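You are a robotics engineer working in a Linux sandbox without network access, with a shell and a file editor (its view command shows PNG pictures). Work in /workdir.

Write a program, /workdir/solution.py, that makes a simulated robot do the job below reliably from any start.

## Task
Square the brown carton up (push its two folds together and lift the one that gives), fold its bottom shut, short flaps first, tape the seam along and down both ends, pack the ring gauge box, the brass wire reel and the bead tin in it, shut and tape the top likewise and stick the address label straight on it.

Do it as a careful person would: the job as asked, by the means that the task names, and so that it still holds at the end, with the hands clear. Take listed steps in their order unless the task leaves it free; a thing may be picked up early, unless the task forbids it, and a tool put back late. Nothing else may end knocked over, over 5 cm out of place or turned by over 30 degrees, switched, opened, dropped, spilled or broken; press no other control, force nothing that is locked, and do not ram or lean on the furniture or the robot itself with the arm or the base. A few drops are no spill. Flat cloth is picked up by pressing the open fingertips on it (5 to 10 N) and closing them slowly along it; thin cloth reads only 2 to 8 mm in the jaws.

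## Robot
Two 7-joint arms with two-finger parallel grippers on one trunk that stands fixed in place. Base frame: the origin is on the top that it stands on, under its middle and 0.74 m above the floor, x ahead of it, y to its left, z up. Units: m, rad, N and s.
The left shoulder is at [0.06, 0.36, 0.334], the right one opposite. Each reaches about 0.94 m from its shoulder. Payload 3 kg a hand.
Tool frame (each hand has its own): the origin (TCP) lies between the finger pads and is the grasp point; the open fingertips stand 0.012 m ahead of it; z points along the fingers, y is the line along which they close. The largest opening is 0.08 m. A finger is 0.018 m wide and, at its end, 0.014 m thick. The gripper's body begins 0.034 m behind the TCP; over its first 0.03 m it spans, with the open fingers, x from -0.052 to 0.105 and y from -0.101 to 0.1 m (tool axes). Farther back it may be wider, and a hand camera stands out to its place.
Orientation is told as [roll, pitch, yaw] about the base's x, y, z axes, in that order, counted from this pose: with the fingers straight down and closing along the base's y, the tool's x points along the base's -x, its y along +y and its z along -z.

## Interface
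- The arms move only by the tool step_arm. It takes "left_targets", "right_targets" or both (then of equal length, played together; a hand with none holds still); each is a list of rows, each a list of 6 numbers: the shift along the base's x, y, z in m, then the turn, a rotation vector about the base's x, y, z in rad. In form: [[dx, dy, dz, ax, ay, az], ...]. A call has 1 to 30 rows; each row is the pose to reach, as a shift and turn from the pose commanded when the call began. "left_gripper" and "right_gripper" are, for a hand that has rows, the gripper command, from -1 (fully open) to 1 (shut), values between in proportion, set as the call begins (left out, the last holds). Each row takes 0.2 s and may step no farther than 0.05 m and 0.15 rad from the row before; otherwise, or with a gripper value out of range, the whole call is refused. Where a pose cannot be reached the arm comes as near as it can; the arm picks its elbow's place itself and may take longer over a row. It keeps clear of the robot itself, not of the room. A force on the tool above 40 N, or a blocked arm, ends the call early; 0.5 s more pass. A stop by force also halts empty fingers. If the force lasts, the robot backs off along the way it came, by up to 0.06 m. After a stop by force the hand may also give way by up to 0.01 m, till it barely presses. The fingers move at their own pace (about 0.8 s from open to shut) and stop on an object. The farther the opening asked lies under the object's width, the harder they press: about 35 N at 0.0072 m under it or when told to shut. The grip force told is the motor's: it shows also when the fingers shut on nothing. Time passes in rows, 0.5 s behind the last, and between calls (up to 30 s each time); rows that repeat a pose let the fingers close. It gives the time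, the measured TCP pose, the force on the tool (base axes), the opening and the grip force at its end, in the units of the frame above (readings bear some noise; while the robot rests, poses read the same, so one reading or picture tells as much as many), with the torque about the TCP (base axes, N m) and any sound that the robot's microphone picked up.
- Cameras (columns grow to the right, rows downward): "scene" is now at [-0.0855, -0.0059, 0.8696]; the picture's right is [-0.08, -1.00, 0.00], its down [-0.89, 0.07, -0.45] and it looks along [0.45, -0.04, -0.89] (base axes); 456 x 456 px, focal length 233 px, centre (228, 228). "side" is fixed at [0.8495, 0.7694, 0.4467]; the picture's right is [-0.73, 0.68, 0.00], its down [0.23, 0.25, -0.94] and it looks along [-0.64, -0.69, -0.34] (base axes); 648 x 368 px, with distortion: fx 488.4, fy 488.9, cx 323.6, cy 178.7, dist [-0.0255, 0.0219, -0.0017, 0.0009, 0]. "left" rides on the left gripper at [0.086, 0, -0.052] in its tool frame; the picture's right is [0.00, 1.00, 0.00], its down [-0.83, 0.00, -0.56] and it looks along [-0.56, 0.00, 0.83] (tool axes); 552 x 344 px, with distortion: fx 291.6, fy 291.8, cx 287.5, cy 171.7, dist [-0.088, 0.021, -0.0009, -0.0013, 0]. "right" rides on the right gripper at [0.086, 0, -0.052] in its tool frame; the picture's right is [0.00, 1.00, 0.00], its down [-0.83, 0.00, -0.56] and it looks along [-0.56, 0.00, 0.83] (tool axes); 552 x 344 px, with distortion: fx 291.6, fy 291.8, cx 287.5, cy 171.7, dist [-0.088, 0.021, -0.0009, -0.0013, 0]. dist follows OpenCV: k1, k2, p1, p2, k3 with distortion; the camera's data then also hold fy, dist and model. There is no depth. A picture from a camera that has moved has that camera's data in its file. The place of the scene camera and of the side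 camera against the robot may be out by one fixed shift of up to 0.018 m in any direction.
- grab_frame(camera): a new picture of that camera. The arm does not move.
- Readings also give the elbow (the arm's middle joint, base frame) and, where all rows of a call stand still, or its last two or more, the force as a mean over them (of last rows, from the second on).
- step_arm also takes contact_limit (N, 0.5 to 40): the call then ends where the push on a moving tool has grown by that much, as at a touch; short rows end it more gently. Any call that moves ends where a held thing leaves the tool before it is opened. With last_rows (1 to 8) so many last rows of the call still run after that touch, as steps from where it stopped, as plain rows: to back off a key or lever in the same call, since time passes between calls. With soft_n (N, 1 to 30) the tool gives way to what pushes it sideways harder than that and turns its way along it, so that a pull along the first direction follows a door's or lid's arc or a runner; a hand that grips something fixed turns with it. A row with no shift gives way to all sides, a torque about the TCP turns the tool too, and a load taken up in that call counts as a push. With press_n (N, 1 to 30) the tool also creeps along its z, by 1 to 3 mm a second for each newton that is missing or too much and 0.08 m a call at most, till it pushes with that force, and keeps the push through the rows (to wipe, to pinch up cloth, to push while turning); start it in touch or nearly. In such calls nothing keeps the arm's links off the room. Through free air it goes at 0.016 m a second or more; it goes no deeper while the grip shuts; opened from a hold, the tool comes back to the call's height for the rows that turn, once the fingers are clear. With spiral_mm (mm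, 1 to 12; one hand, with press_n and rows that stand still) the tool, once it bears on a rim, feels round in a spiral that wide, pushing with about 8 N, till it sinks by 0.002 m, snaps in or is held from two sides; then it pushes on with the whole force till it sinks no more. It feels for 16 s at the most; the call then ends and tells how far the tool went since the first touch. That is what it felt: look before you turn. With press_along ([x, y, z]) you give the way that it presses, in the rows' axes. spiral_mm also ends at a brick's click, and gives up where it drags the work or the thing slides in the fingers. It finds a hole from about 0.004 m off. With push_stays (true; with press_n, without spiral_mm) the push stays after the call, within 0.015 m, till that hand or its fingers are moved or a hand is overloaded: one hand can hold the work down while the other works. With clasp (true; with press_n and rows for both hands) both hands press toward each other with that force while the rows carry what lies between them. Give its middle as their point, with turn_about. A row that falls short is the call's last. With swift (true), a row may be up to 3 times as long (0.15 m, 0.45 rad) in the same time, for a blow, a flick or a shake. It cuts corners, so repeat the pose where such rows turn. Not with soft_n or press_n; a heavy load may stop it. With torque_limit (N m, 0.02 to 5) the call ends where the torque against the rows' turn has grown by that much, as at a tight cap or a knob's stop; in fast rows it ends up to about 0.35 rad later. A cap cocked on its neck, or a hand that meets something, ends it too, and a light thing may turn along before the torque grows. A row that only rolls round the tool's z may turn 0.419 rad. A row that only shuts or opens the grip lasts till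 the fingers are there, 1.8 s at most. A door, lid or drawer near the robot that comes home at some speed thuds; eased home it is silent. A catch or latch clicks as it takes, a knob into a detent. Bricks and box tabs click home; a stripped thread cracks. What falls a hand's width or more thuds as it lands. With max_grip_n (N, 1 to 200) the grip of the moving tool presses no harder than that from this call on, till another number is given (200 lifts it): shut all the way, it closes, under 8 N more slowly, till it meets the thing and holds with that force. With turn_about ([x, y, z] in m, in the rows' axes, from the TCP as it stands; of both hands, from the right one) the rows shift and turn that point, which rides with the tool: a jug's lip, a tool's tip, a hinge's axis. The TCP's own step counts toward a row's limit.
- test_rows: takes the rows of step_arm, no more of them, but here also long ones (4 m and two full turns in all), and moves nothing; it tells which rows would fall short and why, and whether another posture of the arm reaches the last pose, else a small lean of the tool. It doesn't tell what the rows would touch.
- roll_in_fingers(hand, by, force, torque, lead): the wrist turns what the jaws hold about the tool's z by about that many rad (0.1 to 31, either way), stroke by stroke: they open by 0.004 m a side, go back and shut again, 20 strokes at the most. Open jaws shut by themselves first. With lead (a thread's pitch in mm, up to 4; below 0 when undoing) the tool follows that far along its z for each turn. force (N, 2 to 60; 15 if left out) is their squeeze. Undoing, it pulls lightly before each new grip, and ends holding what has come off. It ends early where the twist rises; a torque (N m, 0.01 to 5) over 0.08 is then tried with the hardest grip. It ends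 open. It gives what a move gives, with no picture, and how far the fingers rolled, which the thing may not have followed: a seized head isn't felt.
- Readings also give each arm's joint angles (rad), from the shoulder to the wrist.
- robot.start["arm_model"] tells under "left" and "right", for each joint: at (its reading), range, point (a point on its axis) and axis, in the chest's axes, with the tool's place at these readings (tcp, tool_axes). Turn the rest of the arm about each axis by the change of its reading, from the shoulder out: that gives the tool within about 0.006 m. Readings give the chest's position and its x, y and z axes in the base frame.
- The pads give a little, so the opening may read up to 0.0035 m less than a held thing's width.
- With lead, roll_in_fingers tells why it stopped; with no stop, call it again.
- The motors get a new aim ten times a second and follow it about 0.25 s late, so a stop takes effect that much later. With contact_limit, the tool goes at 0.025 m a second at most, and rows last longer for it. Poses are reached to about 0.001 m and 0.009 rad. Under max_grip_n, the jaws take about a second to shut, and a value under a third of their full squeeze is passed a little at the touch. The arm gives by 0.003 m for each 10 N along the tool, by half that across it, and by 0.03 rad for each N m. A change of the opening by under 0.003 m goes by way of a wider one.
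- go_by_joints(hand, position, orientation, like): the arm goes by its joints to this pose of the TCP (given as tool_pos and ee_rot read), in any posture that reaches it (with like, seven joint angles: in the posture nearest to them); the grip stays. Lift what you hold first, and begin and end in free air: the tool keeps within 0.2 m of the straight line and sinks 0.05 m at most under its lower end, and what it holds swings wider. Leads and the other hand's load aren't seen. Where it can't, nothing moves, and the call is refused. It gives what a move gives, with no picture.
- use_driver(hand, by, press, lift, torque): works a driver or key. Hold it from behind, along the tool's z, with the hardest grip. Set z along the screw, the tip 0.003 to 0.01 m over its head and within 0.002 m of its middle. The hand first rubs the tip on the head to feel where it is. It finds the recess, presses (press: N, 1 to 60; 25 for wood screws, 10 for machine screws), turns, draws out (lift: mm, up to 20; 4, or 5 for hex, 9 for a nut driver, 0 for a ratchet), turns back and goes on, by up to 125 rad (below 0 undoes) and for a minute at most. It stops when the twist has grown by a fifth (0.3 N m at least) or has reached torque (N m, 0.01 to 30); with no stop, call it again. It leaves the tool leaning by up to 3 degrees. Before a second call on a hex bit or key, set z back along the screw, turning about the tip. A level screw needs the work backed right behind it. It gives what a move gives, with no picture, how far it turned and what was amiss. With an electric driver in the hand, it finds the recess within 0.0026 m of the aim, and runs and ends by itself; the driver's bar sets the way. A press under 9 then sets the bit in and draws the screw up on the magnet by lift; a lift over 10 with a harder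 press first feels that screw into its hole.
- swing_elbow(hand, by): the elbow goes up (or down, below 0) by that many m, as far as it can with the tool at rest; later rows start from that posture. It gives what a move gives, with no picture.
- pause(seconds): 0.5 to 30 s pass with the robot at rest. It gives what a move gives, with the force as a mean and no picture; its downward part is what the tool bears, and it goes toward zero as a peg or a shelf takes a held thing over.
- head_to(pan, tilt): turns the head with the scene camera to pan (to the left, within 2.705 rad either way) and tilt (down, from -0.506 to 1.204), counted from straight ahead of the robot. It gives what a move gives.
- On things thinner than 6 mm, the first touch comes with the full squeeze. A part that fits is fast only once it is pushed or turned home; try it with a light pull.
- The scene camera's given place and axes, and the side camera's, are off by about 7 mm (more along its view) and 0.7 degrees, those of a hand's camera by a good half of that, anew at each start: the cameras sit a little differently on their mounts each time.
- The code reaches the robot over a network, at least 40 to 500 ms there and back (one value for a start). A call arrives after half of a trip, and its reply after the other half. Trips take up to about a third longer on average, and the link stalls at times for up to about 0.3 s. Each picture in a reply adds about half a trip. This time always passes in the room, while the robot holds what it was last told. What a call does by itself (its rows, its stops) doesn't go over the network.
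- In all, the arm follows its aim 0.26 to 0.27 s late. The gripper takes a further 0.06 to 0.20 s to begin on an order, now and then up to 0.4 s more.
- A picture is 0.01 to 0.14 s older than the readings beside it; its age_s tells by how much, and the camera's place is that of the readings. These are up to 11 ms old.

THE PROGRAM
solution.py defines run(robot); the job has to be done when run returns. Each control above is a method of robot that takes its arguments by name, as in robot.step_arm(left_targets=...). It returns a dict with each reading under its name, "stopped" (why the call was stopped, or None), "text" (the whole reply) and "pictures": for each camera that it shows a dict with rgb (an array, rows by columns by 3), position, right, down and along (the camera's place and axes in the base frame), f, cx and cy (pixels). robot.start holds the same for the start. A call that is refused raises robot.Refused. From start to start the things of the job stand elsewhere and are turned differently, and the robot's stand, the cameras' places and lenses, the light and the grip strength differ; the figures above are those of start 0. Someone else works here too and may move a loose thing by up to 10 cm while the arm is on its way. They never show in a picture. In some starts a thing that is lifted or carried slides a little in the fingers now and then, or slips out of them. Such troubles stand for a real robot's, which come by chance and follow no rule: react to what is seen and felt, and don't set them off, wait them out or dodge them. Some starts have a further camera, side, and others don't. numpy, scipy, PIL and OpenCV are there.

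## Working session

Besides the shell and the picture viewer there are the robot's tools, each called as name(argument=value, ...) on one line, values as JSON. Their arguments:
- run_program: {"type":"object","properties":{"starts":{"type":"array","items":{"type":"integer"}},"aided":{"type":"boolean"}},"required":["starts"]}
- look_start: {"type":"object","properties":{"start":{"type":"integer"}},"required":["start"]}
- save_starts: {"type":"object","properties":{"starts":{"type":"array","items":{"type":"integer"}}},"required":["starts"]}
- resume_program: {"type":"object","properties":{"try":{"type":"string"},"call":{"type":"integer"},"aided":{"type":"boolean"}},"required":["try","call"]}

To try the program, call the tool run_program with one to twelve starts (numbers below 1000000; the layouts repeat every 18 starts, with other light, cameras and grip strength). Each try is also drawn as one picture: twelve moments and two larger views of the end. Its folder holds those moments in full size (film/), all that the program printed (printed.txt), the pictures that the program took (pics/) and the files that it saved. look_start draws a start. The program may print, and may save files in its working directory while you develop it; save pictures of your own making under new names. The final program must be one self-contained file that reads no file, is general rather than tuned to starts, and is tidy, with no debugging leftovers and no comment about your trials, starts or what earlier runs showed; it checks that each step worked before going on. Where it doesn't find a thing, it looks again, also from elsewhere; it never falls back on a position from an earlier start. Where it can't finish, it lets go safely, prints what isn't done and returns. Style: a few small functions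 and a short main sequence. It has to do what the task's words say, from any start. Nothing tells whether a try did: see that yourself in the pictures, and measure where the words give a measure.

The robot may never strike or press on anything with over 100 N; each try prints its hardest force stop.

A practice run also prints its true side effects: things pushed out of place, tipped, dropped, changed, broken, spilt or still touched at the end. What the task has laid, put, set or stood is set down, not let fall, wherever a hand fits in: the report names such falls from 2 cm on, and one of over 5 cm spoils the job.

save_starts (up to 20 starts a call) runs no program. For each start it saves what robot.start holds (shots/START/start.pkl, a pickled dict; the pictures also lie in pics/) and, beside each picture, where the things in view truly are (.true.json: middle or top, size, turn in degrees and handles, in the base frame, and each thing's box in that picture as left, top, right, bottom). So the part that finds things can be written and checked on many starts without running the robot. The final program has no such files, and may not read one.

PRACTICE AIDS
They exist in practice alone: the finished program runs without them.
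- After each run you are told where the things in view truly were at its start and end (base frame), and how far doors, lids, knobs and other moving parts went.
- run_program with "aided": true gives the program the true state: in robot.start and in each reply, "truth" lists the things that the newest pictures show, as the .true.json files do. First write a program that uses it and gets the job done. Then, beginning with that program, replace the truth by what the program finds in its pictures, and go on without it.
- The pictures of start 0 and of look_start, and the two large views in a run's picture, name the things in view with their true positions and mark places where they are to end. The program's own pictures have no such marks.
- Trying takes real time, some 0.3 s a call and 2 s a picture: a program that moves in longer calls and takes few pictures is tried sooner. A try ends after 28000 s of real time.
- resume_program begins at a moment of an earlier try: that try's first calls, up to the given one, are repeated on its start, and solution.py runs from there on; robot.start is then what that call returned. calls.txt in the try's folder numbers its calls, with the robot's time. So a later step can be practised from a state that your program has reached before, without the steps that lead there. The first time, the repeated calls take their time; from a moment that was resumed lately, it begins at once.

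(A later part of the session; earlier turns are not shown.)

```bash
cd /workdir; python3 -c "
import json,pickle
for i in range(18):
    T={}
    for c in ['scene','side','left','right']:
        for t in json.load(open(f'shots/{i}/pics/000_{c}.true.json'))['things']: T[t['name']]=t
    s=pickle.load(open(f'shots/{i}/start.pkl','rb'))
    print(i,s['left_tool_pos'],s['right_tool_pos'],s['chest position'],s.get('head pan, tilt'), s['pictures']['scene']['position'], s['arm_model']['left']['point'][0], s['arm_model']['right']['point'][0])
    for n,t in T.items():
        if 'moves' in t: 
            if 'back wall' in n or 'left wall' in n or 'right wall' in n: print('    ',n,t['centre'],t['pivot'],t['axis'],t['now'])
        else: print('    ',n,t.get('centre',t.get('top')),t['size'],t['yaw'])
"
```

```text
0 [0.5243, 0.2037, 0.327] [0.6946, -0.3598, 0.2406] [-0.0001, 0.0, 0.3339] [-0.079, 1.103] [-0.0855 -0.0059  0.8696] [0.06, 0.36, 0.0] [0.06, -0.36, 0.0]
     ring gauge box [0.359, -0.137, 0.019] [0.085, 0.045, 0.03] -79.0
     brown carton inside [0.299, 0.135, 0.079] [0.198, 0.138] 90.0
     brass wire reel [0.268, -0.113, 0.017] [0.05, 0.05, 0.026] -79.0
     bead tin [0.284, -0.197, 0.018] [0.047, 0.047, 0.028] -79.0
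     address label [0.08, -0.13, 0.075] [0.076, 0.114, 0.0] 90.0
     brown carton back wall [0.254, 0.285, 0.011] [0.254, 0.39, 0.009] [1.0, 0.0, 0.0] 178.0
     brown carton left wall [0.254, 0.105, 0.008] [0.254, 0.18, 0.009] [1.0, 0.0, 0.0] 2.0
     brown carton right wall [0.254, 0.315, 0.004] [0.254, 0.24, 0.004] [1.0, 0.0, 0.0] 2.0
1 [0.6303, 0.2418, 0.3057] [0.6944, -0.3602, 0.2409] [-0.0, 0.0, 0.3339] [0.19, 1.201] [-0.0958  0.0124  0.8628] [0.06, 0.36, 0.0] [0.06, -0.36, 0.0]
     ring gauge box [0.325, -0.152, 0.019] [0.085, 0.045, 0.03] -4.0
     brown carton inside [0.299, 0.135, 0.079] [0.198, 0.138] 90.0
     brass wire reel [0.277, -0.234, 0.017] [0.05, 0.05, 0.026] -4.0
     bead tin [0.363, -0.24, 0.018] [0.047, 0.047, 0.028] -4.0
     address label [0.08, -0.13, 0.075] [0.076, 0.114, 0.0] 90.0
2 [0.6034, 0.1813, 0.2638] [0.6943, -0.36, 0.2637] [0.0001, 0.0002, 0.3339] [-0.047, 1.222] [-0.0969 -0.003   0.8614] [0.06, 0.36, 0.0] [0.06, -0.36, 0.0]
     ring gauge box [0.299, -0.213, 0.019] [0.085, 0.045, 0.03] -76.0
     brown carton inside [0.299, 0.135, 0.079] [0.198, 0.138] 90.0
     brass wire reel [0.206, -0.193, 0.017] [0.05, 0.05, 0.026] -76.0
     bead tin [0.227, -0.276, 0.018] [0.047, 0.047, 0.028] -76.0
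     address label [0.08, -0.13, 0.075] [0.076, 0.114, 0.0] 90.0
     brown carton left wall [0.254, 0.105, 0.008] [0.254, 0.18, 0.009] [1.0, 0.0, 0.0] 2.0
     brown carton back wall [0.254, 0.285, 0.011] [0.254, 0.39, 0.009] [1.0, 0.0, 0.0] 178.0
3 [0.6272, 0.0699, 0.3054] [0.5248, -0.4053, 0.2773] [-0.0, 0.0, 0.334] None [-0.059   0.1284  0.9915] [0.06, 0.36, 0.0] [0.06, -0.36, 0.0]
     ring gauge box [0.057, 0.128, 0.019] [0.085, 0.045, 0.03] 179.0
     brown carton inside [0.051, -0.185, 0.079] [0.198, 0.138] -90.0
     brass wire reel [0.101, 0.212, 0.017] [0.05, 0.05, 0.026] 179.0
     bead tin [0.015, 0.214, 0.018] [0.047, 0.047, 0.028] 179.0
     address label [0.27, 0.08, 0.075] [0.076, 0.114, 0.0] -90.0
     carton leaflet [0.516, -0.26, 0.133] [0.42, 0.193, 0.265] -90.0
     label feeder [0.296, 0.08, 0.038] [0.12, 0.118, 0.075] -90.0
4 [0.5461, -0.0397, 0.3328] [0.4069, -0.3904, 0.3261] [0.0001, 0.0001, 0.334] None [-0.1187 -0.1867  0.9609] [0.06, 0.36, 0.0] [0.06, -0.36, 0.0]
     brown carton [0.083, -0.171, 0.002] [0.21, 0.101, 0.004] -103.0
     ring gauge box [0.086, 0.197, 0.019] [0.085, 0.045, 0.03] 1.0
     brown carton inside [0.04, -0.161, 0.079] [0.198, 0.138] -103.0
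     brass wire reel [0.046, 0.11, 0.017] [0.05, 0.05, 0.026] 1.0
     bead tin [0.132, 0.113, 0.018] [0.047, 0.047, 0.028] 1.0
     address label [0.25, 0.057, 0.075] [0.076, 0.114, 0.0] -105.0
     carton leaflet [0.513, -0.234, 0.133] [0.42, 0.193, 0.265] -82.0
     label feeder [0.275, 0.05, 0.038] [0.12, 0.118, 0.075] -105.0
     red tape gun [0.145, -0.546, 0.029] [0.307, 0.125, 0.058] -3.0
5 [0.3668, 0.5062, 0.2567] [0.6142, 0.0468, 0.3149] [0.0001, -0.0002, 0.3341] None [0.2441 0.1936 1.1416] [0.06, 0.36, 0.0] [0.06, -0.36, 0.0]
     brown carton [0.06, 0.162, 0.002] [0.21, 0.101, 0.004] 151.0
     ring gauge box [0.315, 0.031, 0.019] [0.085, 0.045, 0.03] 31.0
     brown carton inside [0.081, 0.201, 0.079] [0.198, 0.138] 151.0
     brass wire reel [0.322, -0.064, 0.017] [0.05, 0.05, 0.026] 31.0
     bead tin [0.396, -0.02, 0.018] [0.047, 0.047, 0.028] 31.0
     address label [0.16, -0.09, 0.075] [0.076, 0.114, 0.0] 104.0
     picking tray [0.338, -0.008, 0.006] [0.18, 0.18, 0.012] 31.0
6 [0.5688, 0.2913, 0.251] [0.5092, -0.2324, 0.2624] [-0.0001, 0.0001, 0.3339] None [0.3127 0.0306 1.0601] [0.06, 0.36, 0.0] [0.06, -0.36, 0.0]
     brown carton [0.287, 0.174, 0.002] [0.21, 0.101, 0.004] 94.0
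     ring gauge box [0.271, -0.22, 0.019] [0.085, 0.045, 0.03] -117.0
     brown carton inside [0.332, 0.178, 0.079] [0.198, 0.138] 94.0
     brass wire reel [0.215, -0.144, 0.017] [0.05, 0.05, 0.026] -117.0
     bead tin [0.176, -0.22, 0.018] [0.047, 0.047, 0.028] -117.0
     address label [0.044, -0.146, 0.075] [0.076, 0.114, 0.0] 91.0
     brown carton back wall [0.276, 0.324, 0.011] [0.268, 0.429, 0.009] [1.0, 0.07, 0.0] 178.0
     picking tray [0.231, -0.199, 0.006] [0.18, 0.18, 0.012] -117.0
     brown carton left wall [0.289, 0.144, 0.008] [0.284, 0.219, 0.009] [1.0, 0.07, 0.0] 2.0
7 [0.578, 0.1639, 0.3018] [0.6944, -0.3601, 0.241] [0.0, -0.0001, 0.3339] [-0.087, 1.105] [-0.0857 -0.0065  0.8695] [0.06, 0.36, 0.0] [0.06, -0.36, 0.0]
     brown carton [0.254, 0.135, 0.002] [0.21, 0.101, 0.004] 90.0
     ring gauge box [0.279, -0.278, 0.019] [0.085, 0.045, 0.03] -148.0
     brown carton inside [0.299, 0.135, 0.079] [0.198, 0.138] 90.0
     brass wire reel [0.27, -0.184, 0.017] [0.05, 0.05, 0.026] -148.0
     bead tin [0.197, -0.229, 0.018] [0.047, 0.047, 0.028] -148.0
     address label [0.08, -0.13, 0.075] [0.076, 0.114, 0.0] 90.0
     brown carton left wall [0.254, 0.105, 0.008] [0.254, 0.18, 0.009] [1.0, 0.0, 0.0] 2.0
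8 [0.631, 0.1346, 0.3033] [0.6944, -0.3601, 0.2408] [0.0001, -0.0, 0.3338] [-0.045, 1.187] [-0.0933 -0.0031  0.8637] [0.06, 0.36, 0.0] [0.06, -0.36, 0.0]
     ring gauge box [0.19, -0.198, 0.019] [0.085, 0.045, 0.03] 77.0
     brown carton inside [0.269, 0.077, 0.079] [0.198, 0.138] 88.0
     brass wire reel [0.264, -0.258, 0.017] [0.05, 0.05, 0.026] 77.0
     bead tin [0.283, -0.174, 0.018] [0.047, 0.047, 0.028] 77.0
     address label [0.08, -0.13, 0.075] [0.076, 0.114, 0.0] 90.0
9 [0.5815, 0.3023, 0.2653] [0.6059, -0.2228, 0.3066] [0.0, -0.0001, 0.3339] None [0.3811 0.0482 1.0997] [0.06, 0.36, 0.0] [0.06, -0.36, 0.0]
     brown carton [0.299, 0.159, 0.002] [0.21, 0.101, 0.004] 104.0
     ring gauge box [0.231, -0.128, 0.019] [0.085, 0.045, 0.03] 85.0
     brown carton inside [0.342, 0.17, 0.079] [0.198, 0.138] 104.0
     brass wire reel [0.312, -0.177, 0.017] [0.05, 0.05, 0.026] 85.0
     bead tin [0.319, -0.091, 0.018] [0.047, 0.047, 0.028] 85.0
     address label [0.079, -0.166, 0.075] [0.076, 0.114, 0.0] 108.0
     brown carton back wall [0.262, 0.305, 0.011] [0.237, 0.406, 0.009] [0.97, 0.24, 0.0] 178.0
     brown carton left wall [0.306, 0.13, 0.008] [0.288, 0.203, 0.009] [0.97, 0.24, 0.0] 2.0
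10 [0.4829, 0.2195, 0.2997] [0.6943, -0.36, 0.2407] [0.0001, 0.0002, 0.3341] [-0.129, 1.185] [-0.0936 -0.0086  0.8638] [0.06, 0.36, 0.0] [0.06, -0.36, 0.0]
     ring gauge box [0.249, -0.198, 0.019] [0.085, 0.045, 0.03] 119.0
     brown carton inside [0.299, 0.135, 0.079] [0.198, 0.138] 90.0
     brass wire reel [0.343, -0.193, 0.017] [0.05, 0.05, 0.026] 119.0
     bead tin [0.302, -0.118, 0.018] [0.047, 0.047, 0.028] 119.0
     address label [0.08, -0.13, 0.075] [0.076, 0.114, 0.0] 90.0
     brown carton back wall [0.254, 0.285, 0.011] [0.254, 0.39, 0.009] [1.0, 0.0, 0.0] 178.0
     brown carton right wall [0.254, 0.315, 0.004] [0.254, 0.24, 0.004] [1.0, 0.0, 0.0] 2.0
     brown carton left wall [0.254, 0.105, 0.008] [0.254, 0.18, 0.009] [1.0, 0.0, 0.0] 2.0
11 [0.5141, 0.3159, 0.3319] [0.4899, -0.1734, 0.2749] [0.0, 0.0, 0.334] [0.052, 1.194] [-0.0941  0.0034  0.8632] [0.06, 0.36, 0.0] [0.06, -0.36, 0.0]
     brown carton [0.156, 0.158, 0.002] [0.21, 0.101, 0.004] 60.0
     ring gauge box [0.204, -0.205, 0.019] [0.085, 0.045, 0.03] 148.0
     brown carton inside [0.195, 0.136, 0.079] [0.198, 0.138] 60.0
     brass wire reel [0.285, -0.156, 0.017] [0.05, 0.05, 0.026] 148.0
     bead tin [0.212, -0.11, 0.018] [0.047, 0.047, 0.028] 148.0
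     address label [0.04, -0.133, 0.075] [0.076, 0.114, 0.0] 83.0
     picking tray [0.228, -0.167, 0.006] [0.18, 0.18, 0.012] 148.0
     brown carton back wall [0.232, 0.287, 0.011] [0.286, 0.378, 0.009] [0.86, -0.51, 0.0] 178.0
12 [0.5154, 0.1686, 0.3231] [0.5272, -0.3075, 0.239] [0.0002, -0.0, 0.334] None [ 0.297  -0.1652  1.075 ] [0.06, 0.36, 0.0] [0.06, -0.36, 0.0]
     ring gauge box [0.215, -0.108, 0.019] [0.085, 0.045, 0.03] 2.0
     brown carton inside [0.198, 0.079, 0.079] [0.198, 0.138] 56.0
     brass wire reel [0.176, -0.194, 0.017] [0.05, 0.05, 0.026] 2.0
     bead tin [0.261, -0.192, 0.018] [0.047, 0.047, 0.028] 2.0
     address label [0.038, -0.181, 0.075] [0.076, 0.114, 0.0] 84.0
     brown carton right wall [0.261, 0.253, 0.004] [0.219, 0.191, 0.004] [0.83, -0.56, 0.0] 2.0
     brown carton back wall [0.244, 0.228, 0.011] [0.303, 0.315, 0.009] [0.83, -0.56, 0.0] 178.0
     picking tray [0.216, -0.153, 0.006] [0.18, 0.18, 0.012] 2.0
13 [0.4869, 0.2246, 0.2745] [0.5136, -0.2343, 0.3115] [-0.0001, -0.0001, 0.3341] None [ 0.3391 -0.1043  1.0578] [0.06, 0.36, 0.0] [0.06, -0.36, 0.0]
     brown carton [0.153, 0.143, 0.002] [0.21, 0.101, 0.004] 96.0
     ring gauge box [0.213, -0.097, 0.019] [0.085, 0.045, 0.03] -18.0
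     brown carton inside [0.197, 0.148, 0.079] [0.198, 0.138] 96.0
     brass wire reel [0.147, -0.165, 0.017] [0.05, 0.05, 0.026] -18.0
     bead tin [0.228, -0.192, 0.018] [0.047, 0.047, 0.028] -18.0
     address label [0.008, -0.171, 0.075] [0.076, 0.114, 0.0] 67.0
     brown carton left wall [0.156, 0.113, 0.008] [0.148, 0.188, 0.009] [0.99, 0.11, 0.0] 2.0
     brown carton back wall [0.136, 0.292, 0.011] [0.125, 0.396, 0.009] [0.99, 0.11, 0.0] 178.0
14 [0.5974, 0.237, 0.3435] [0.6944, -0.36, 0.2408] [0.0, 0.0, 0.3339] [-0.098, 1.22] [-0.097  -0.0061  0.8614] [0.06, 0.36, 0.0] [0.06, -0.36, 0.0]
     ring gauge box [0.238, -0.187, 0.019] [0.085, 0.045, 0.03] 60.0
     brown carton inside [0.299, 0.135, 0.079] [0.198, 0.138] 90.0
     brass wire reel [0.29, -0.266, 0.017] [0.05, 0.05, 0.026] 60.0
     bead tin [0.334, -0.192, 0.018] [0.047, 0.047, 0.028] 60.0
     address label [0.08, -0.13, 0.075] [0.076, 0.114, 0.0] 90.0
15 [0.4847, 0.1912, 0.2772] [0.6945, -0.36, 0.2406] [-0.0001, -0.0001, 0.3341] None [ 0.4533 -0.1948  1.1106] [0.06, 0.36, 0.0] [0.06, -0.36, 0.0]
     brown carton [0.21, 0.103, 0.002] [0.21, 0.101, 0.004] 90.0
     ring gauge box [0.209, -0.179, 0.019] [0.085, 0.045, 0.03] 77.0
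     brown carton inside [0.255, 0.103, 0.079] [0.198, 0.138] 90.0
     brass wire reel [0.283, -0.239, 0.017] [0.05, 0.05, 0.026] 77.0
     bead tin [0.302, -0.155, 0.018] [0.047, 0.047, 0.028] 77.0
     address label [0.08, -0.13, 0.075] [0.076, 0.114, 0.0] 90.0
     brown carton back wall [0.21, 0.253, 0.011] [0.21, 0.358, 0.009] [1.0, 0.0, 0.0] 178.0
     brown carton left wall [0.21, 0.073, 0.008] [0.21, 0.148, 0.009] [1.0, 0.0, 0.0] 2.0
16 [0.5168, 0.2675, 0.2767] [0.6279, -0.1235, 0.3418] [0.0002, -0.0, 0.334] None [ 0.3196 -0.0644  1.0502] [0.06, 0.36, 0.0] [0.06, -0.36, 0.0]
     brown carton [0.204, 0.135, 0.002] [0.21, 0.101, 0.004] 90.0
     ring gauge box [0.304, -0.124, 0.019] [0.085, 0.045, 0.03] -107.0
     brown carton inside [0.249, 0.135, 0.079] [0.198, 0.138] 90.0
     brass wire reel [0.235, -0.059, 0.017] [0.05, 0.05, 0.026] -107.0
     bead tin [0.21, -0.141, 0.018] [0.047, 0.047, 0.028] -107.0
     address label [0.03, -0.13, 0.075] [0.076, 0.114, 0.0] 90.0
     brown carton back wall [0.204, 0.285, 0.011] [0.204, 0.39, 0.009] [1.0, 0.0, 0.0] 178.0
     brown carton left wall [0.204, 0.105, 0.008] [0.204, 0.18, 0.009] [1.0, 0.0, 0.0] 2.0
17 [0.499, 0.2275, 0.287] [0.6942, -0.36, 0.2407] [0.0001, -0.0, 0.3341] [-0.005, 1.164] [-9.120e-02 -4.000e-04  8.652e-01] [0.06, 0.36, 0.0] [0.06, -0.36, 0.0]
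     ring gauge box [0.249, -0.134, 0.019] [0.085, 0.045, 0.03] 85.0
     brown carton inside [0.299, 0.135, 0.079] [0.198, 0.138] 90.0
     brass wire reel [0.33, -0.184, 0.017] [0.05, 0.05, 0.026] 85.0
     bead tin [0.338, -0.098, 0.018] [0.047, 0.047, 0.028] 85.0
     address label [0.08, -0.13, 0.075] [0.076, 0.114, 0.0] 90.0
     brown carton back wall [0.254, 0.285, 0.011] [0.254, 0.39, 0.009] [1.0, 0.0, 0.0] 178.0
     brown carton right wall [0.254, 0.315, 0.004] [0.254, 0.24, 0.004] [1.0, 0.0, 0.0] 2.0
     brown carton left wall [0.254, 0.105, 0.008] [0.254, 0.18, 0.009] [1.0, 0.0, 0.0] 2.0
```

View /tmp/m1.png

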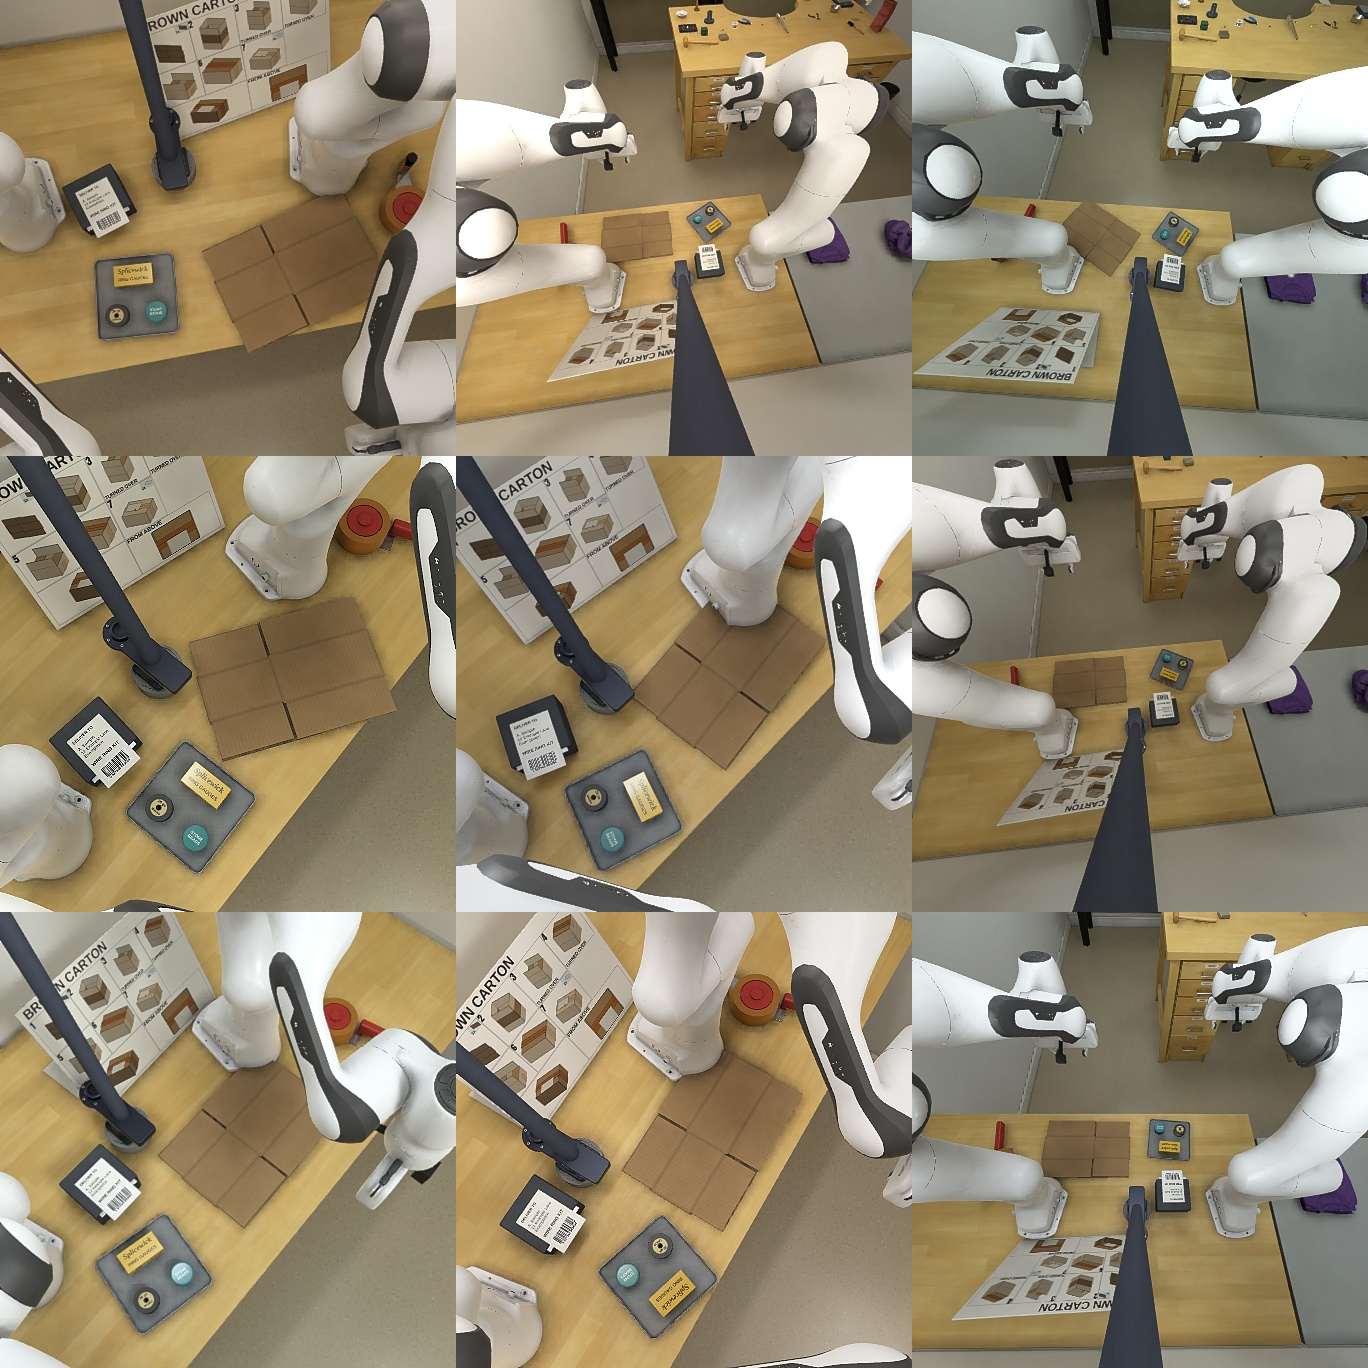

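View /tmp/s1.png

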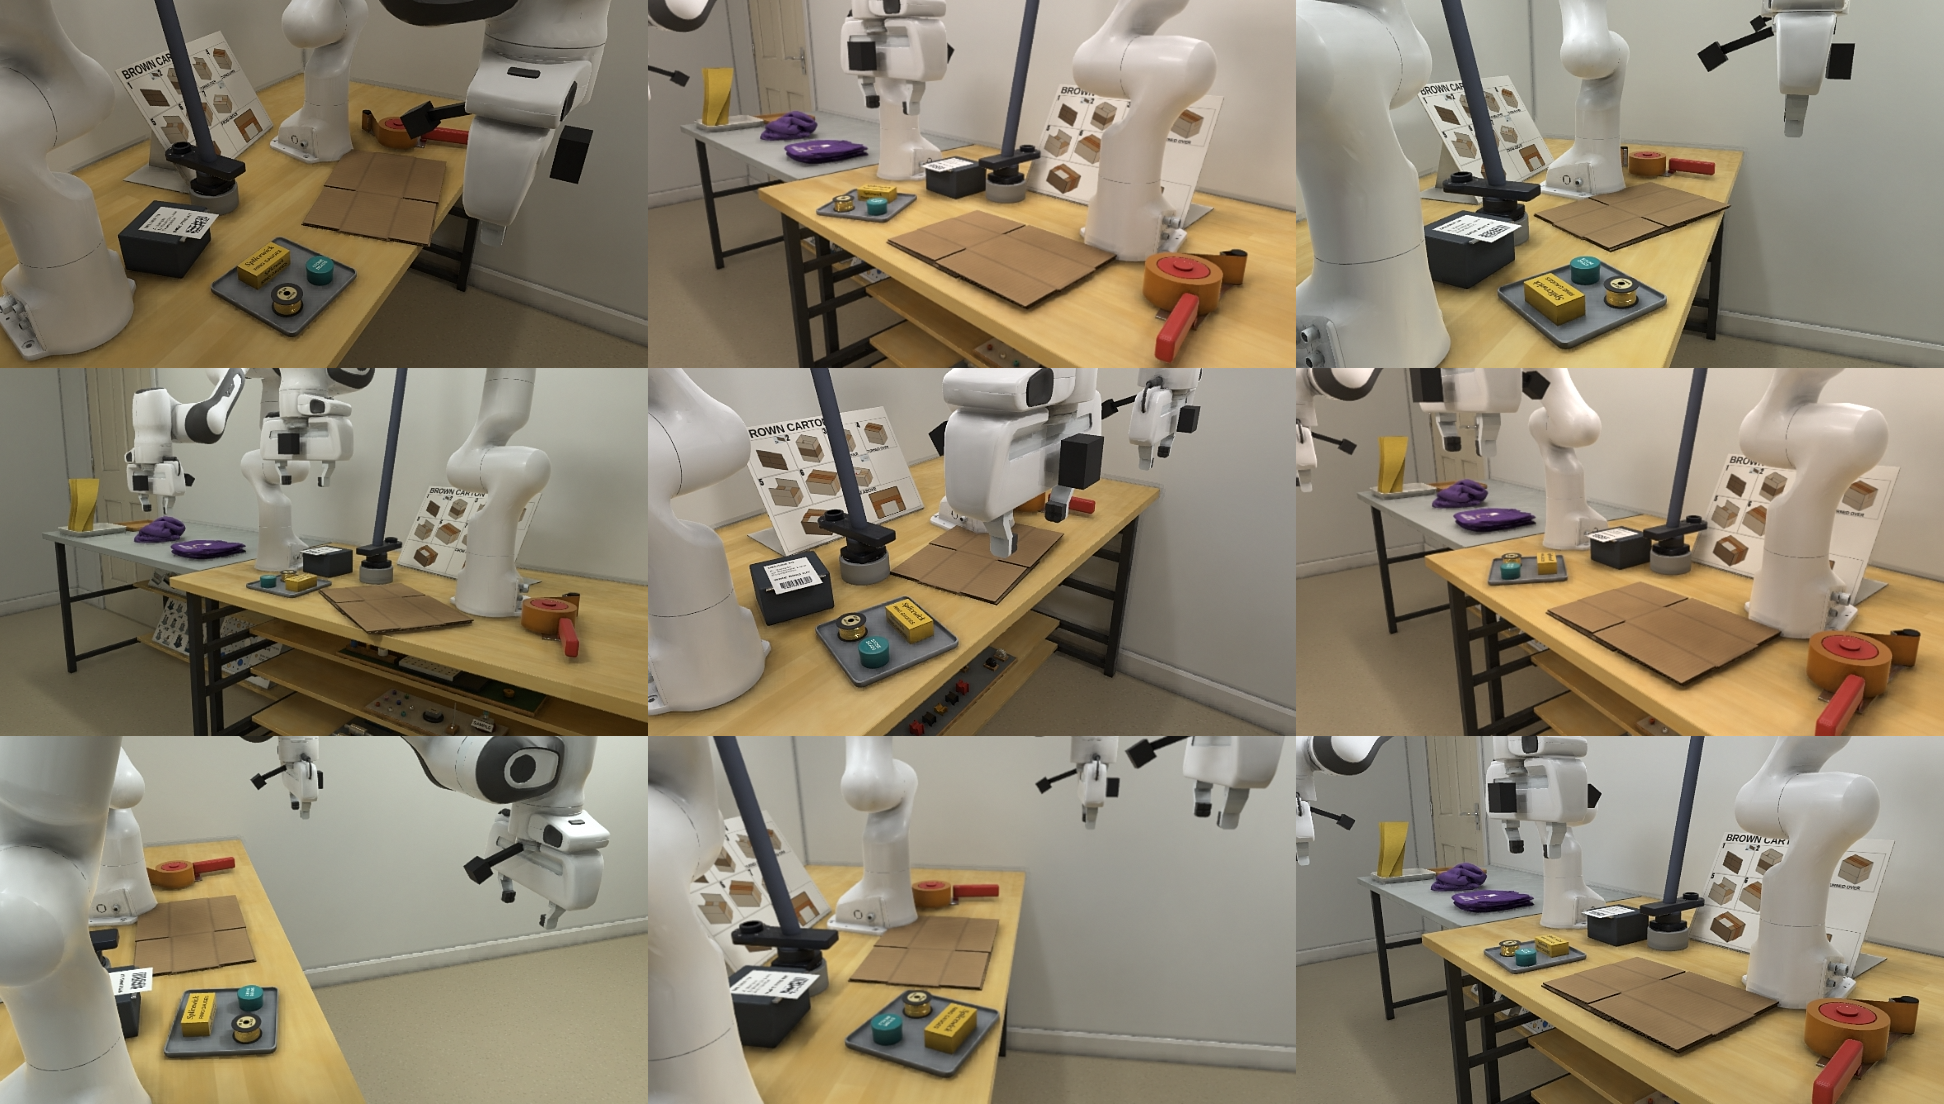

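```bash
cd /workdir; python3 -c "
import cv2,numpy as np
a=cv2.imread('shots/4/pics/000_scene.png')[55:205,220:390]
b=cv2.imread('shots/0/pics/000_side.png')[230:368,470:640]
a=cv2.resize(a,None,fx=5,fy=5,interpolation=cv2.INTER_CUBIC);b=cv2.resize(b,(850,750),interpolation=cv2.INTER_CUBIC)
cv2.imwrite('/tmp/a.png',np.hstack([a,b]))
"
cat > solution.py <<'E'
import numpy as np, os, sys
def run(robot):
    print(os.getcwd(), os.listdir('.'), sys.version, os.path.exists('/workdir/shots'))
    print([m for m in dir(robot) if not m.startswith('_')])
    print(robot.start.get('truth'))
    r=robot.head_to(pan=1.2,tilt=1.2); print(r['text'], list(r['pictures']))
    r=robot.grab_frame(camera='scene'); print(r['text'], list(r['pictures']))
    print(r.get('truth'))
    r=robot.test_rows(left_targets=[[-0.2,0.4,0,0,0,0],[-0.2,0.4,-0.2,0,0,0],[-0.4,0.0,-0.2,0,0,0]]); print(r)
    r=robot.step_arm(left_targets=[[-0.02*i,0.04*i,0,0,0,0] for i in range(1,11)]); print(r['text'], list(r['pictures']))
    print(r.get('truth'))
    print(r.keys())
E
```

```text
(no output)
```

View /tmp/a.png

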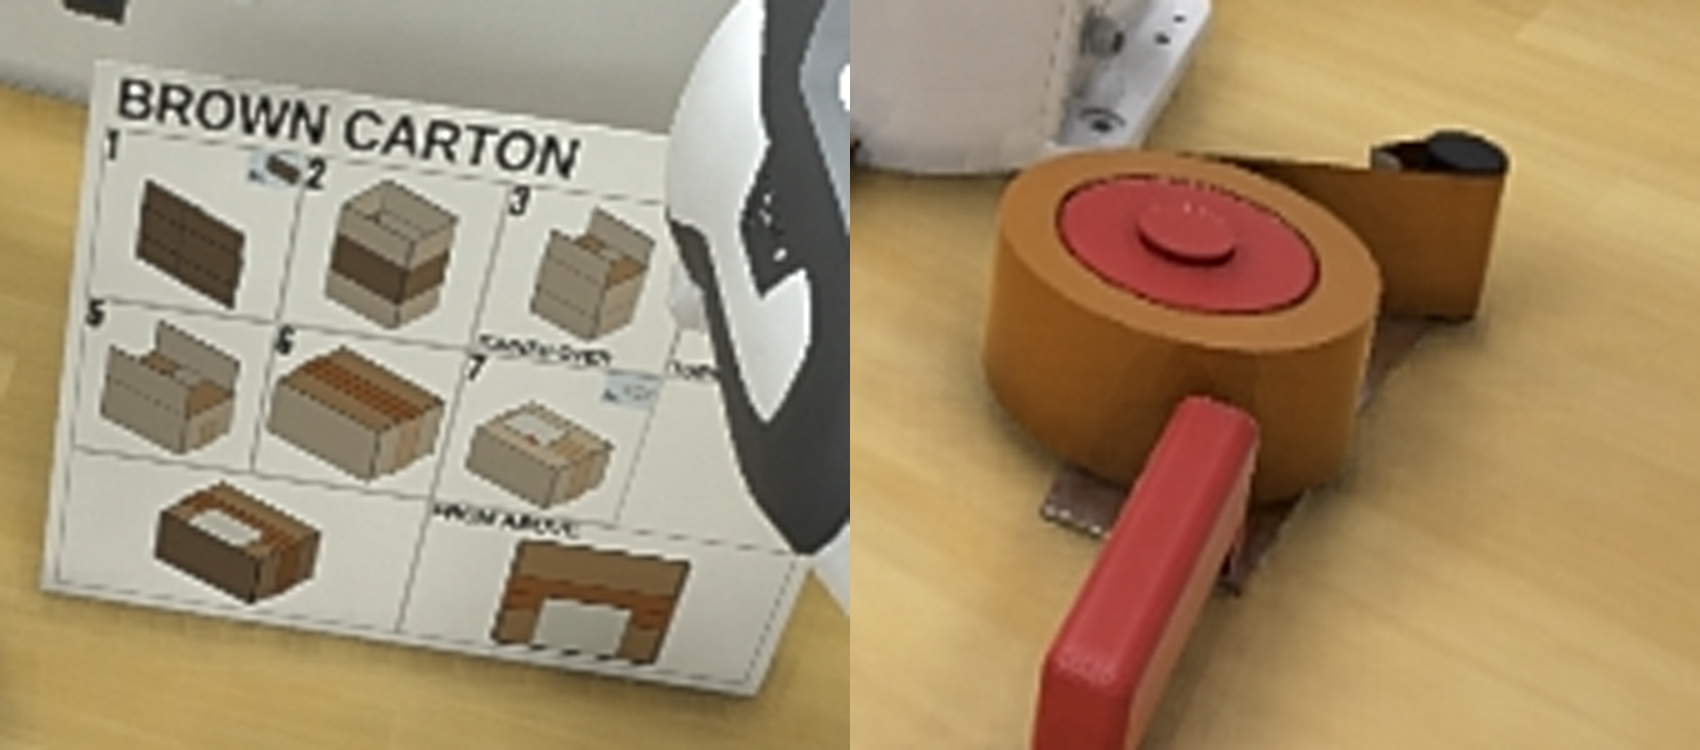

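run_program(starts=[0], aided=true)

```text
start 0: the program ran to its end; ended at 6 s after 4 calls; force stops 0; side effects: none; picture: runs/002_start0/film.png
truly, at the start (base frame, m): ring gauge box middle [0.359, -0.137, 0.019], turned -79.0 degrees; brown carton inside top [0.299, 0.135, 0.079], turned 90.0 degrees; brass wire reel middle [0.268, -0.113, 0.017], turned -79.0 degrees; bead tin middle [0.284, -0.197, 0.018], turned -79.0 degrees; address label middle [0.08, -0.13, 0.075], turned 90.0 degrees; brown carton back bottom flap middle [0.343, 0.285, 0.011], turned to 0.0 degrees (shut 90.0, open 0.0); brown carton front bottom flap middle [0.343, 0.135, 0.002], turned to 0.0 degrees (shut 90.0, open 0.0); brown carton left bottom flap middle [0.339, 0.105, 0.008], turned to 0.0 degrees (shut 90.0, open 0.0); brown carton right bottom flap middle [0.339, 0.315, 0.004], turned to -0.0 degrees (shut 90.0, open 0.0); brown carton back wall middle [0.254, 0.285, 0.011], turned to 178.0 degrees (shut 90.0, open 0.0); brown carton left wall middle [0.254, 0.105, 0.008], turned to 2.0 degrees (shut 90.0, open 0.0); brown carton right wall middle [0.254, 0.315, 0.004], turned to 2.0 degrees (shut 90.0, open 0.0)
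truly, at the end (base frame, m): ring gauge box middle [0.359, -0.137, 0.019], turned -79.0 degrees; brown carton inside top [0.299, 0.135, 0.079], turned 90.0 degrees; brass wire reel middle [0.268, -0.113, 0.017], turned -79.0 degrees; bead tin middle [0.284, -0.197, 0.018], turned -79.0 degrees; address label middle [0.08, -0.13, 0.075], turned 90.0 degrees; red tape gun middle [0.214, 0.54, 0.029], turned -170.0 degrees; brown carton right bottom flap middle [0.339, 0.315, 0.004], turned to -0.0 degrees (shut 90.0, open 0.0); brown carton right wall middle [0.254, 0.315, 0.004], turned to 2.0 degrees (shut 90.0, open 0.0); brown carton back bottom flap middle [0.343, 0.285, 0.011], turned to 0.0 degrees (shut 90.0, open 0.0)
truly, parts that move: brown carton back bottom flap turns from 90 (shut) to 0 (open) degrees: 0 at the start, 0 to 0 on the way, 0 at the end; brown carton front bottom flap turns from 90 (shut) to 0 (open) degrees: 0 at the start, 0 to 0 on the way, 0 at the end; brown carton left bottom flap turns from 90 (shut) to 0 (open) degrees: 0 at the start, 0 to 0 on the way, 0 at the end; brown carton right bottom flap turns from 90 (shut) to 0 (open) degrees: -0 at the start, -0 to -0 on the way, -0 at the end; brown carton back wall turns from 90 (shut) to 0 (open) degrees: 178 at the start, 178 to 178 on the way, 178 at the end; brown carton left wall turns from 90 (shut) to 0 (open) degrees: 2 at the start, 2 to 2 on the way, 2 at the end; brown carton right wall turns from 90 (shut) to 0 (open) degrees: 2 at the start, 2 to 2 on the way, 2 at the end
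.326, 1.129, -0.468]
left_elbow: [-0.0821, 0.3657, 0.6277]
right_tool_pos: [0.6945, -0.3598, 0.2405]
right_ee_rot: [0.0, 0.0, 0.0]
right_contact_force: [-0.2, -0.2, -1.0]
right_torque: [0.01, 0.01, 0.03]
right_opening: 0.0802
right_grasp_force: 0.1
right_joint angles: [0.012, 0.349, -0.012, 1.84, 0.005, 0.953, -0.003]
right_elbow: [0.2461, -0.3587, 0.6011]
left joints allow a turn about the tool's z of: [3.84, -3.84]
chest position: [-0.0001, 0.0, 0.3339]
chest axes: [[1.0, 0.0, 0.0], [0.0, 1.0, 0.0], [0.0, 0.0, 1.0]]
head pan, tilt: [1.201, 1.201] []
[{'name': 'ring gauge box', 'centre': [0.359, -0.137, 0.019], 'size': [0.085, 0.045, 0.03], 'yaw': -79.0, 'tilt': 0, 'foot_top_z': [0.004, 0.034]}, {'name': 'brown carton inside', 'top': [0.299, 0.135, 0.079], 'size': [0.198, 0.138], 'yaw': 90.0}, {'name': 'brass wire reel', 'centre': [0.268, -0.113, 0.017], 'size': [0.05, 0.05, 0.026], 'yaw': -79.0, 'tilt': 0, 'foot_top_z': [0.004, 0.03]}, {'name': 'bead tin', 'centre': [0.284, -0.197, 0.018], 'size': [0.047, 0.047, 0.028], 'yaw': -79.0, 'tilt': 0, 'foot_top_z': [0.004, 0.032]}, {'name': 'address label', 'centre': [0.08, -0.13, 0.075], 'size': [0.076, 0.114, 0.0], 'yaw': 90.0, 'tilt': 0, 'foot_top_z': [0.075, 0.076]}, {'name': 'red tape gun', 'centre': [0.214, 0.54, 0.029], 'size': [0.307, 0.125, 0.058], 'yaw': -170.0, 'tilt': 0, 'foot_top_z': [0.0, 0.058], 'handles': [[0.303, 0.573, 0.029]]}, {'name': 'brown carton right bottom flap', 'centre': [0.339, 0.315, 0.004], 'handles': [[0.369, 0.291, 0.004]], 'moves': 'turns', 'axis': [0.0, -1.0, -0.03], 'pivot': [0.301, 0.315, 0.004], 'now': -0.0, 'shut_open': [90.0, 0.0]}, {'name': 'brown carton right wall', 'centre': [0.254, 0.315, 0.004], 'moves': 'turns', 'axis': [1.0, 0.0, 0.0], 'pivot': [0.254, 0.24, 0.004], 'now': 2.0, 'shut_open':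 [90.0, 0.0]}, {'name': 'brown carton back bottom flap', 'centre': [0.343, 0.285, 0.011], 'handles': [[0.373, 0.319, 0.011]], 'moves': 'turns', 'axis': [0.0, 1.0, 0.0], 'pivot': [0.305, 0.285, 0.011], 'now': 0.0, 'shut_open': [90.0, 0.0]}]
dict_keys(['stopped', 'text', 'time', 'left_tool_pos', 'left_ee_rot', 'left_contact_force', 'left_torque', 'left_opening', 'left_grasp_force', 'left_joint angles', 'left_elbow', 'right_tool_pos', 'right_ee_rot', 'right_contact_force', 'right_torque', 'right_opening', 'right_grasp_force', 'right_joint angles', 'right_elbow', "left joints allow a turn about the tool's z of", 'chest position', 'chest axes', 'head pan, tilt', 'truth', 'pictures'])
```

```bash
cd /workdir; ls -R runs | head -50; cat runs/002_start0/calls.txt; cut -c1-900 runs/002_start0/printed.txt | grep -v '^right_\|^chest'
```

```text
runs:
002_start0

runs/002_start0:
calls.txt
film
film.png
pics
printed.txt
solution.py

runs/002_start0/film:
00_0s.png
01_0s.png
02_0s.png
03_2s.png
04_2s.png
05_2s.png
06_2s.png
07_2s.png
08_2s.png
09_6s.png
10_6s.png
11_6s.png

runs/002_start0/pics:
000_left.json
000_left.png
000_right.json
000_right.png
000_scene.json
000_scene.png
000_side.json
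000_side.png
002_scene.json
002_scene.png
1 2.0 s head_to
2 2.1 s grab_frame
3 2.4 s test_rows
4 5.9 s step_arm
/workdir/runs/002_start0 ['.link', 'solution.py', 'printed.txt', 'pics'] 3.13.15 (main, Aug  5 2026, 12:25:43) [GCC 15.3.0] True
['Refused', 'start']
[{'name': 'ring gauge box', 'centre': [0.359, -0.137, 0.019], 'size': [0.085, 0.045, 0.03], 'yaw': -79.0, 'tilt': 0, 'foot_top_z': [0.004, 0.034]}, {'name': 'brown carton inside', 'top': [0.299, 0.135, 0.079], 'size': [0.198, 0.138], 'yaw': 90.0}, {'name': 'brass wire reel', 'centre': [0.268, -0.113, 0.017], 'size': [0.05, 0.05, 0.026], 'yaw': -79.0, 'tilt': 0, 'foot_top_z': [0.004, 0.03]}, {'name': 'bead tin', 'centre': [0.284, -0.197, 0.018], 'size': [0.047, 0.047, 0.028], 'yaw': -79.0, 'tilt': 0, 'foot_top_z': [0.004, 0.032]}, {'name': 'address label', 'centre': [0.08, -0.13, 0.075], 'size': [0.076, 0.114, 0.0], 'yaw': 90.0, 'tilt': 0, 'foot_top_z': [0.075, 0.076]}, {'name': 'brown carton back bottom flap', 'centre': [0.343, 0.285, 0.011], 'handles': [[0.373, 0.319, 0.011]], 'moves': 'turns', 'axis': [0.0, 1.0, 0.0], 'pivot': [0.305, 0.285, 0.011], 'now': 0.0, 'shut_open': [90.0, 0.0]
time: 2.0
left_tool_pos: [0.5243, 0.2036, 0.327]
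left_ee_rot: [0.0, 0.0, 0.0]
left_contact_force: [0.6, 0.0, 1.1]
left_torque: [0.0, 0.01, 0.02]
left_opening: 0.08
left_grasp_force: 0.0
left_joint angles: [0.232, -0.166, 0.089, 2.271, 0.017, 1.035, 0.311]
left_elbow: [0.0889, 0.3448, 0.6593]
head pan, tilt: [1.201, 1.201] []
taken ['scene']
[{'name': 'ring gauge box', 'centre': [0.359, -0.137, 0.019], 'size': [0.085, 0.045, 0.03], 'yaw': -79.0, 'tilt': 0, 'foot_top_z': [0.004, 0.034]}, {'name': 'brown carton inside', 'top': [0.299, 0.135, 0.079], 'size': [0.198, 0.138], 'yaw': 90.0}, {'name': 'brass wire reel', 'centre': [0.268, -0.113, 0.017], 'size': [0.05, 0.05, 0.026], 'yaw': -79.0, 'tilt': 0, 'foot_top_z': [0.004, 0.03]}, {'name': 'bead tin', 'centre': [0.284, -0.197, 0.018], 'size': [0.047, 0.047, 0.028], 'yaw': -79.0, 'tilt': 0, 'foot_top_z': [0.004, 0.032]}, {'name': 'address label', 'centre': [0.08, -0.13, 0.075], 'size': [0.076, 0.114, 0.0], 'yaw': 90.0, 'tilt': 0, 'foot_top_z': [0.075, 0.076]}, {'name': 'brown carton back bottom flap', 'centre': [0.343, 0.285, 0.011], 'handles': [[0.373, 0.319, 0.011]], 'moves': 'turns', 'axis': [0.0, 1.0, 0.0], 'pivot': [0.305, 0.285, 0.011], 'now': 0.0, 'shut_open': [90.0, 0.0]
{'stopped': None, 'text': "left hand would fall short: row 3 (row 3: the arm would meet the robot's body; short by 0.36 m and 0.0 rad; another posture of the arm reaches the last pose)", 'left hand would fall short': "row 3 (row 3: the arm would meet the robot's body; short by 0.36 m and 0.0 rad; another posture of the arm reaches the last pose)", 'truth': [{'name': 'ring gauge box', 'centre': [0.359, -0.137, 0.019], 'size': [0.085, 0.045, 0.03], 'yaw': -79.0, 'tilt': 0, 'foot_top_z': [0.004, 0.034]}, {'name': 'brown carton inside', 'top': [0.299, 0.135, 0.079], 'size': [0.198, 0.138], 'yaw': 90.0},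 {'name': 'brass wire reel', 'centre': [0.268, -0.113, 0.017], 'size': [0.05, 0.05, 0.026], 'yaw': -79.0, 'tilt': 0, 'foot_top_z': [0.004, 0.03]}, {'name': 'bead tin', 'centre': [0.284, -0.197, 0.018], 'size': [0.047, 0.047, 0.028], 'yaw': -79.0, 'tilt': 0, 'foot_top_z': [0.004, 0.032]}, {'nam
time: 5.9
left_tool_pos: [0.3237, 0.6041, 0.3273]
left_ee_rot: [0.0, 0.0, 0.0]
left_contact_force: [0.6, -0.7, 0.4]
left_torque: [-0.03, 0.0, 0.0]
left_opening: 0.08
left_grasp_force: 0.1
left_joint angles: [-0.215, -0.663, -0.49, 2.637, -0.326, 1.129, -0.468]
left_elbow: [-0.0821, 0.3657, 0.6277]
left joints allow a turn about the tool's z of: [3.84, -3.84]
head pan, tilt: [1.201, 1.201] []
[{'name': 'ring gauge box', 'centre': [0.359, -0.137, 0.019], 'size': [0.085, 0.045, 0.03], 'yaw': -79.0, 'tilt': 0, 'foot_top_z': [0.004, 0.034]}, {'name': 'brown carton inside', 'top': [0.299, 0.135, 0.079], 'size': [0.198, 0.138], 'yaw': 90.0}, {'name': 'brass wire reel', 'centre': [0.268, -0.113, 0.017], 'size': [0.05, 0.05, 0.026], 'yaw': -79.0, 'tilt': 0, 'foot_top_z': [0.004, 0.03]}, {'name': 'bead tin', 'centre': [0.284, -0.197, 0.018], 'size': [0.047, 0.047, 0.028], 'yaw': -79.0, 'tilt': 0, 'foot_top_z': [0.004, 0.032]}, {'name': 'address label', 'centre': [0.08, -0.13, 0.075], 'size': [0.076, 0.114, 0.0], 'yaw': 90.0, 'tilt': 0, 'foot_top_z': [0.075, 0.076]}, {'name': 'red tape gun', 'centre': [0.214, 0.54, 0.029], 'size': [0.307, 0.125, 0.058], 'yaw': -170.0, 'tilt': 0, 'foot_top_z': [0.0, 0.058], 'handles': [[0.303, 0.573, 0.029]]}, {'name': 'brown carton right bottom flap', 
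dict_keys(['stopped', 'text', 'time', 'left_tool_pos', 'left_ee_rot', 'left_contact_force', 'left_torque', 'left_opening', 'left_grasp_force', 'left_joint angles', 'left_elbow', 'right_tool_pos', 'right_ee_rot', 'right_contact_force', 'right_torque', 'right_opening', 'right_grasp_force', 'right_joint angles', 'right_elbow', "left joints allow a turn about the tool's z of", 'chest position', 'chest axes', 'head pan, tilt', 'truth', 'pictures'])
```

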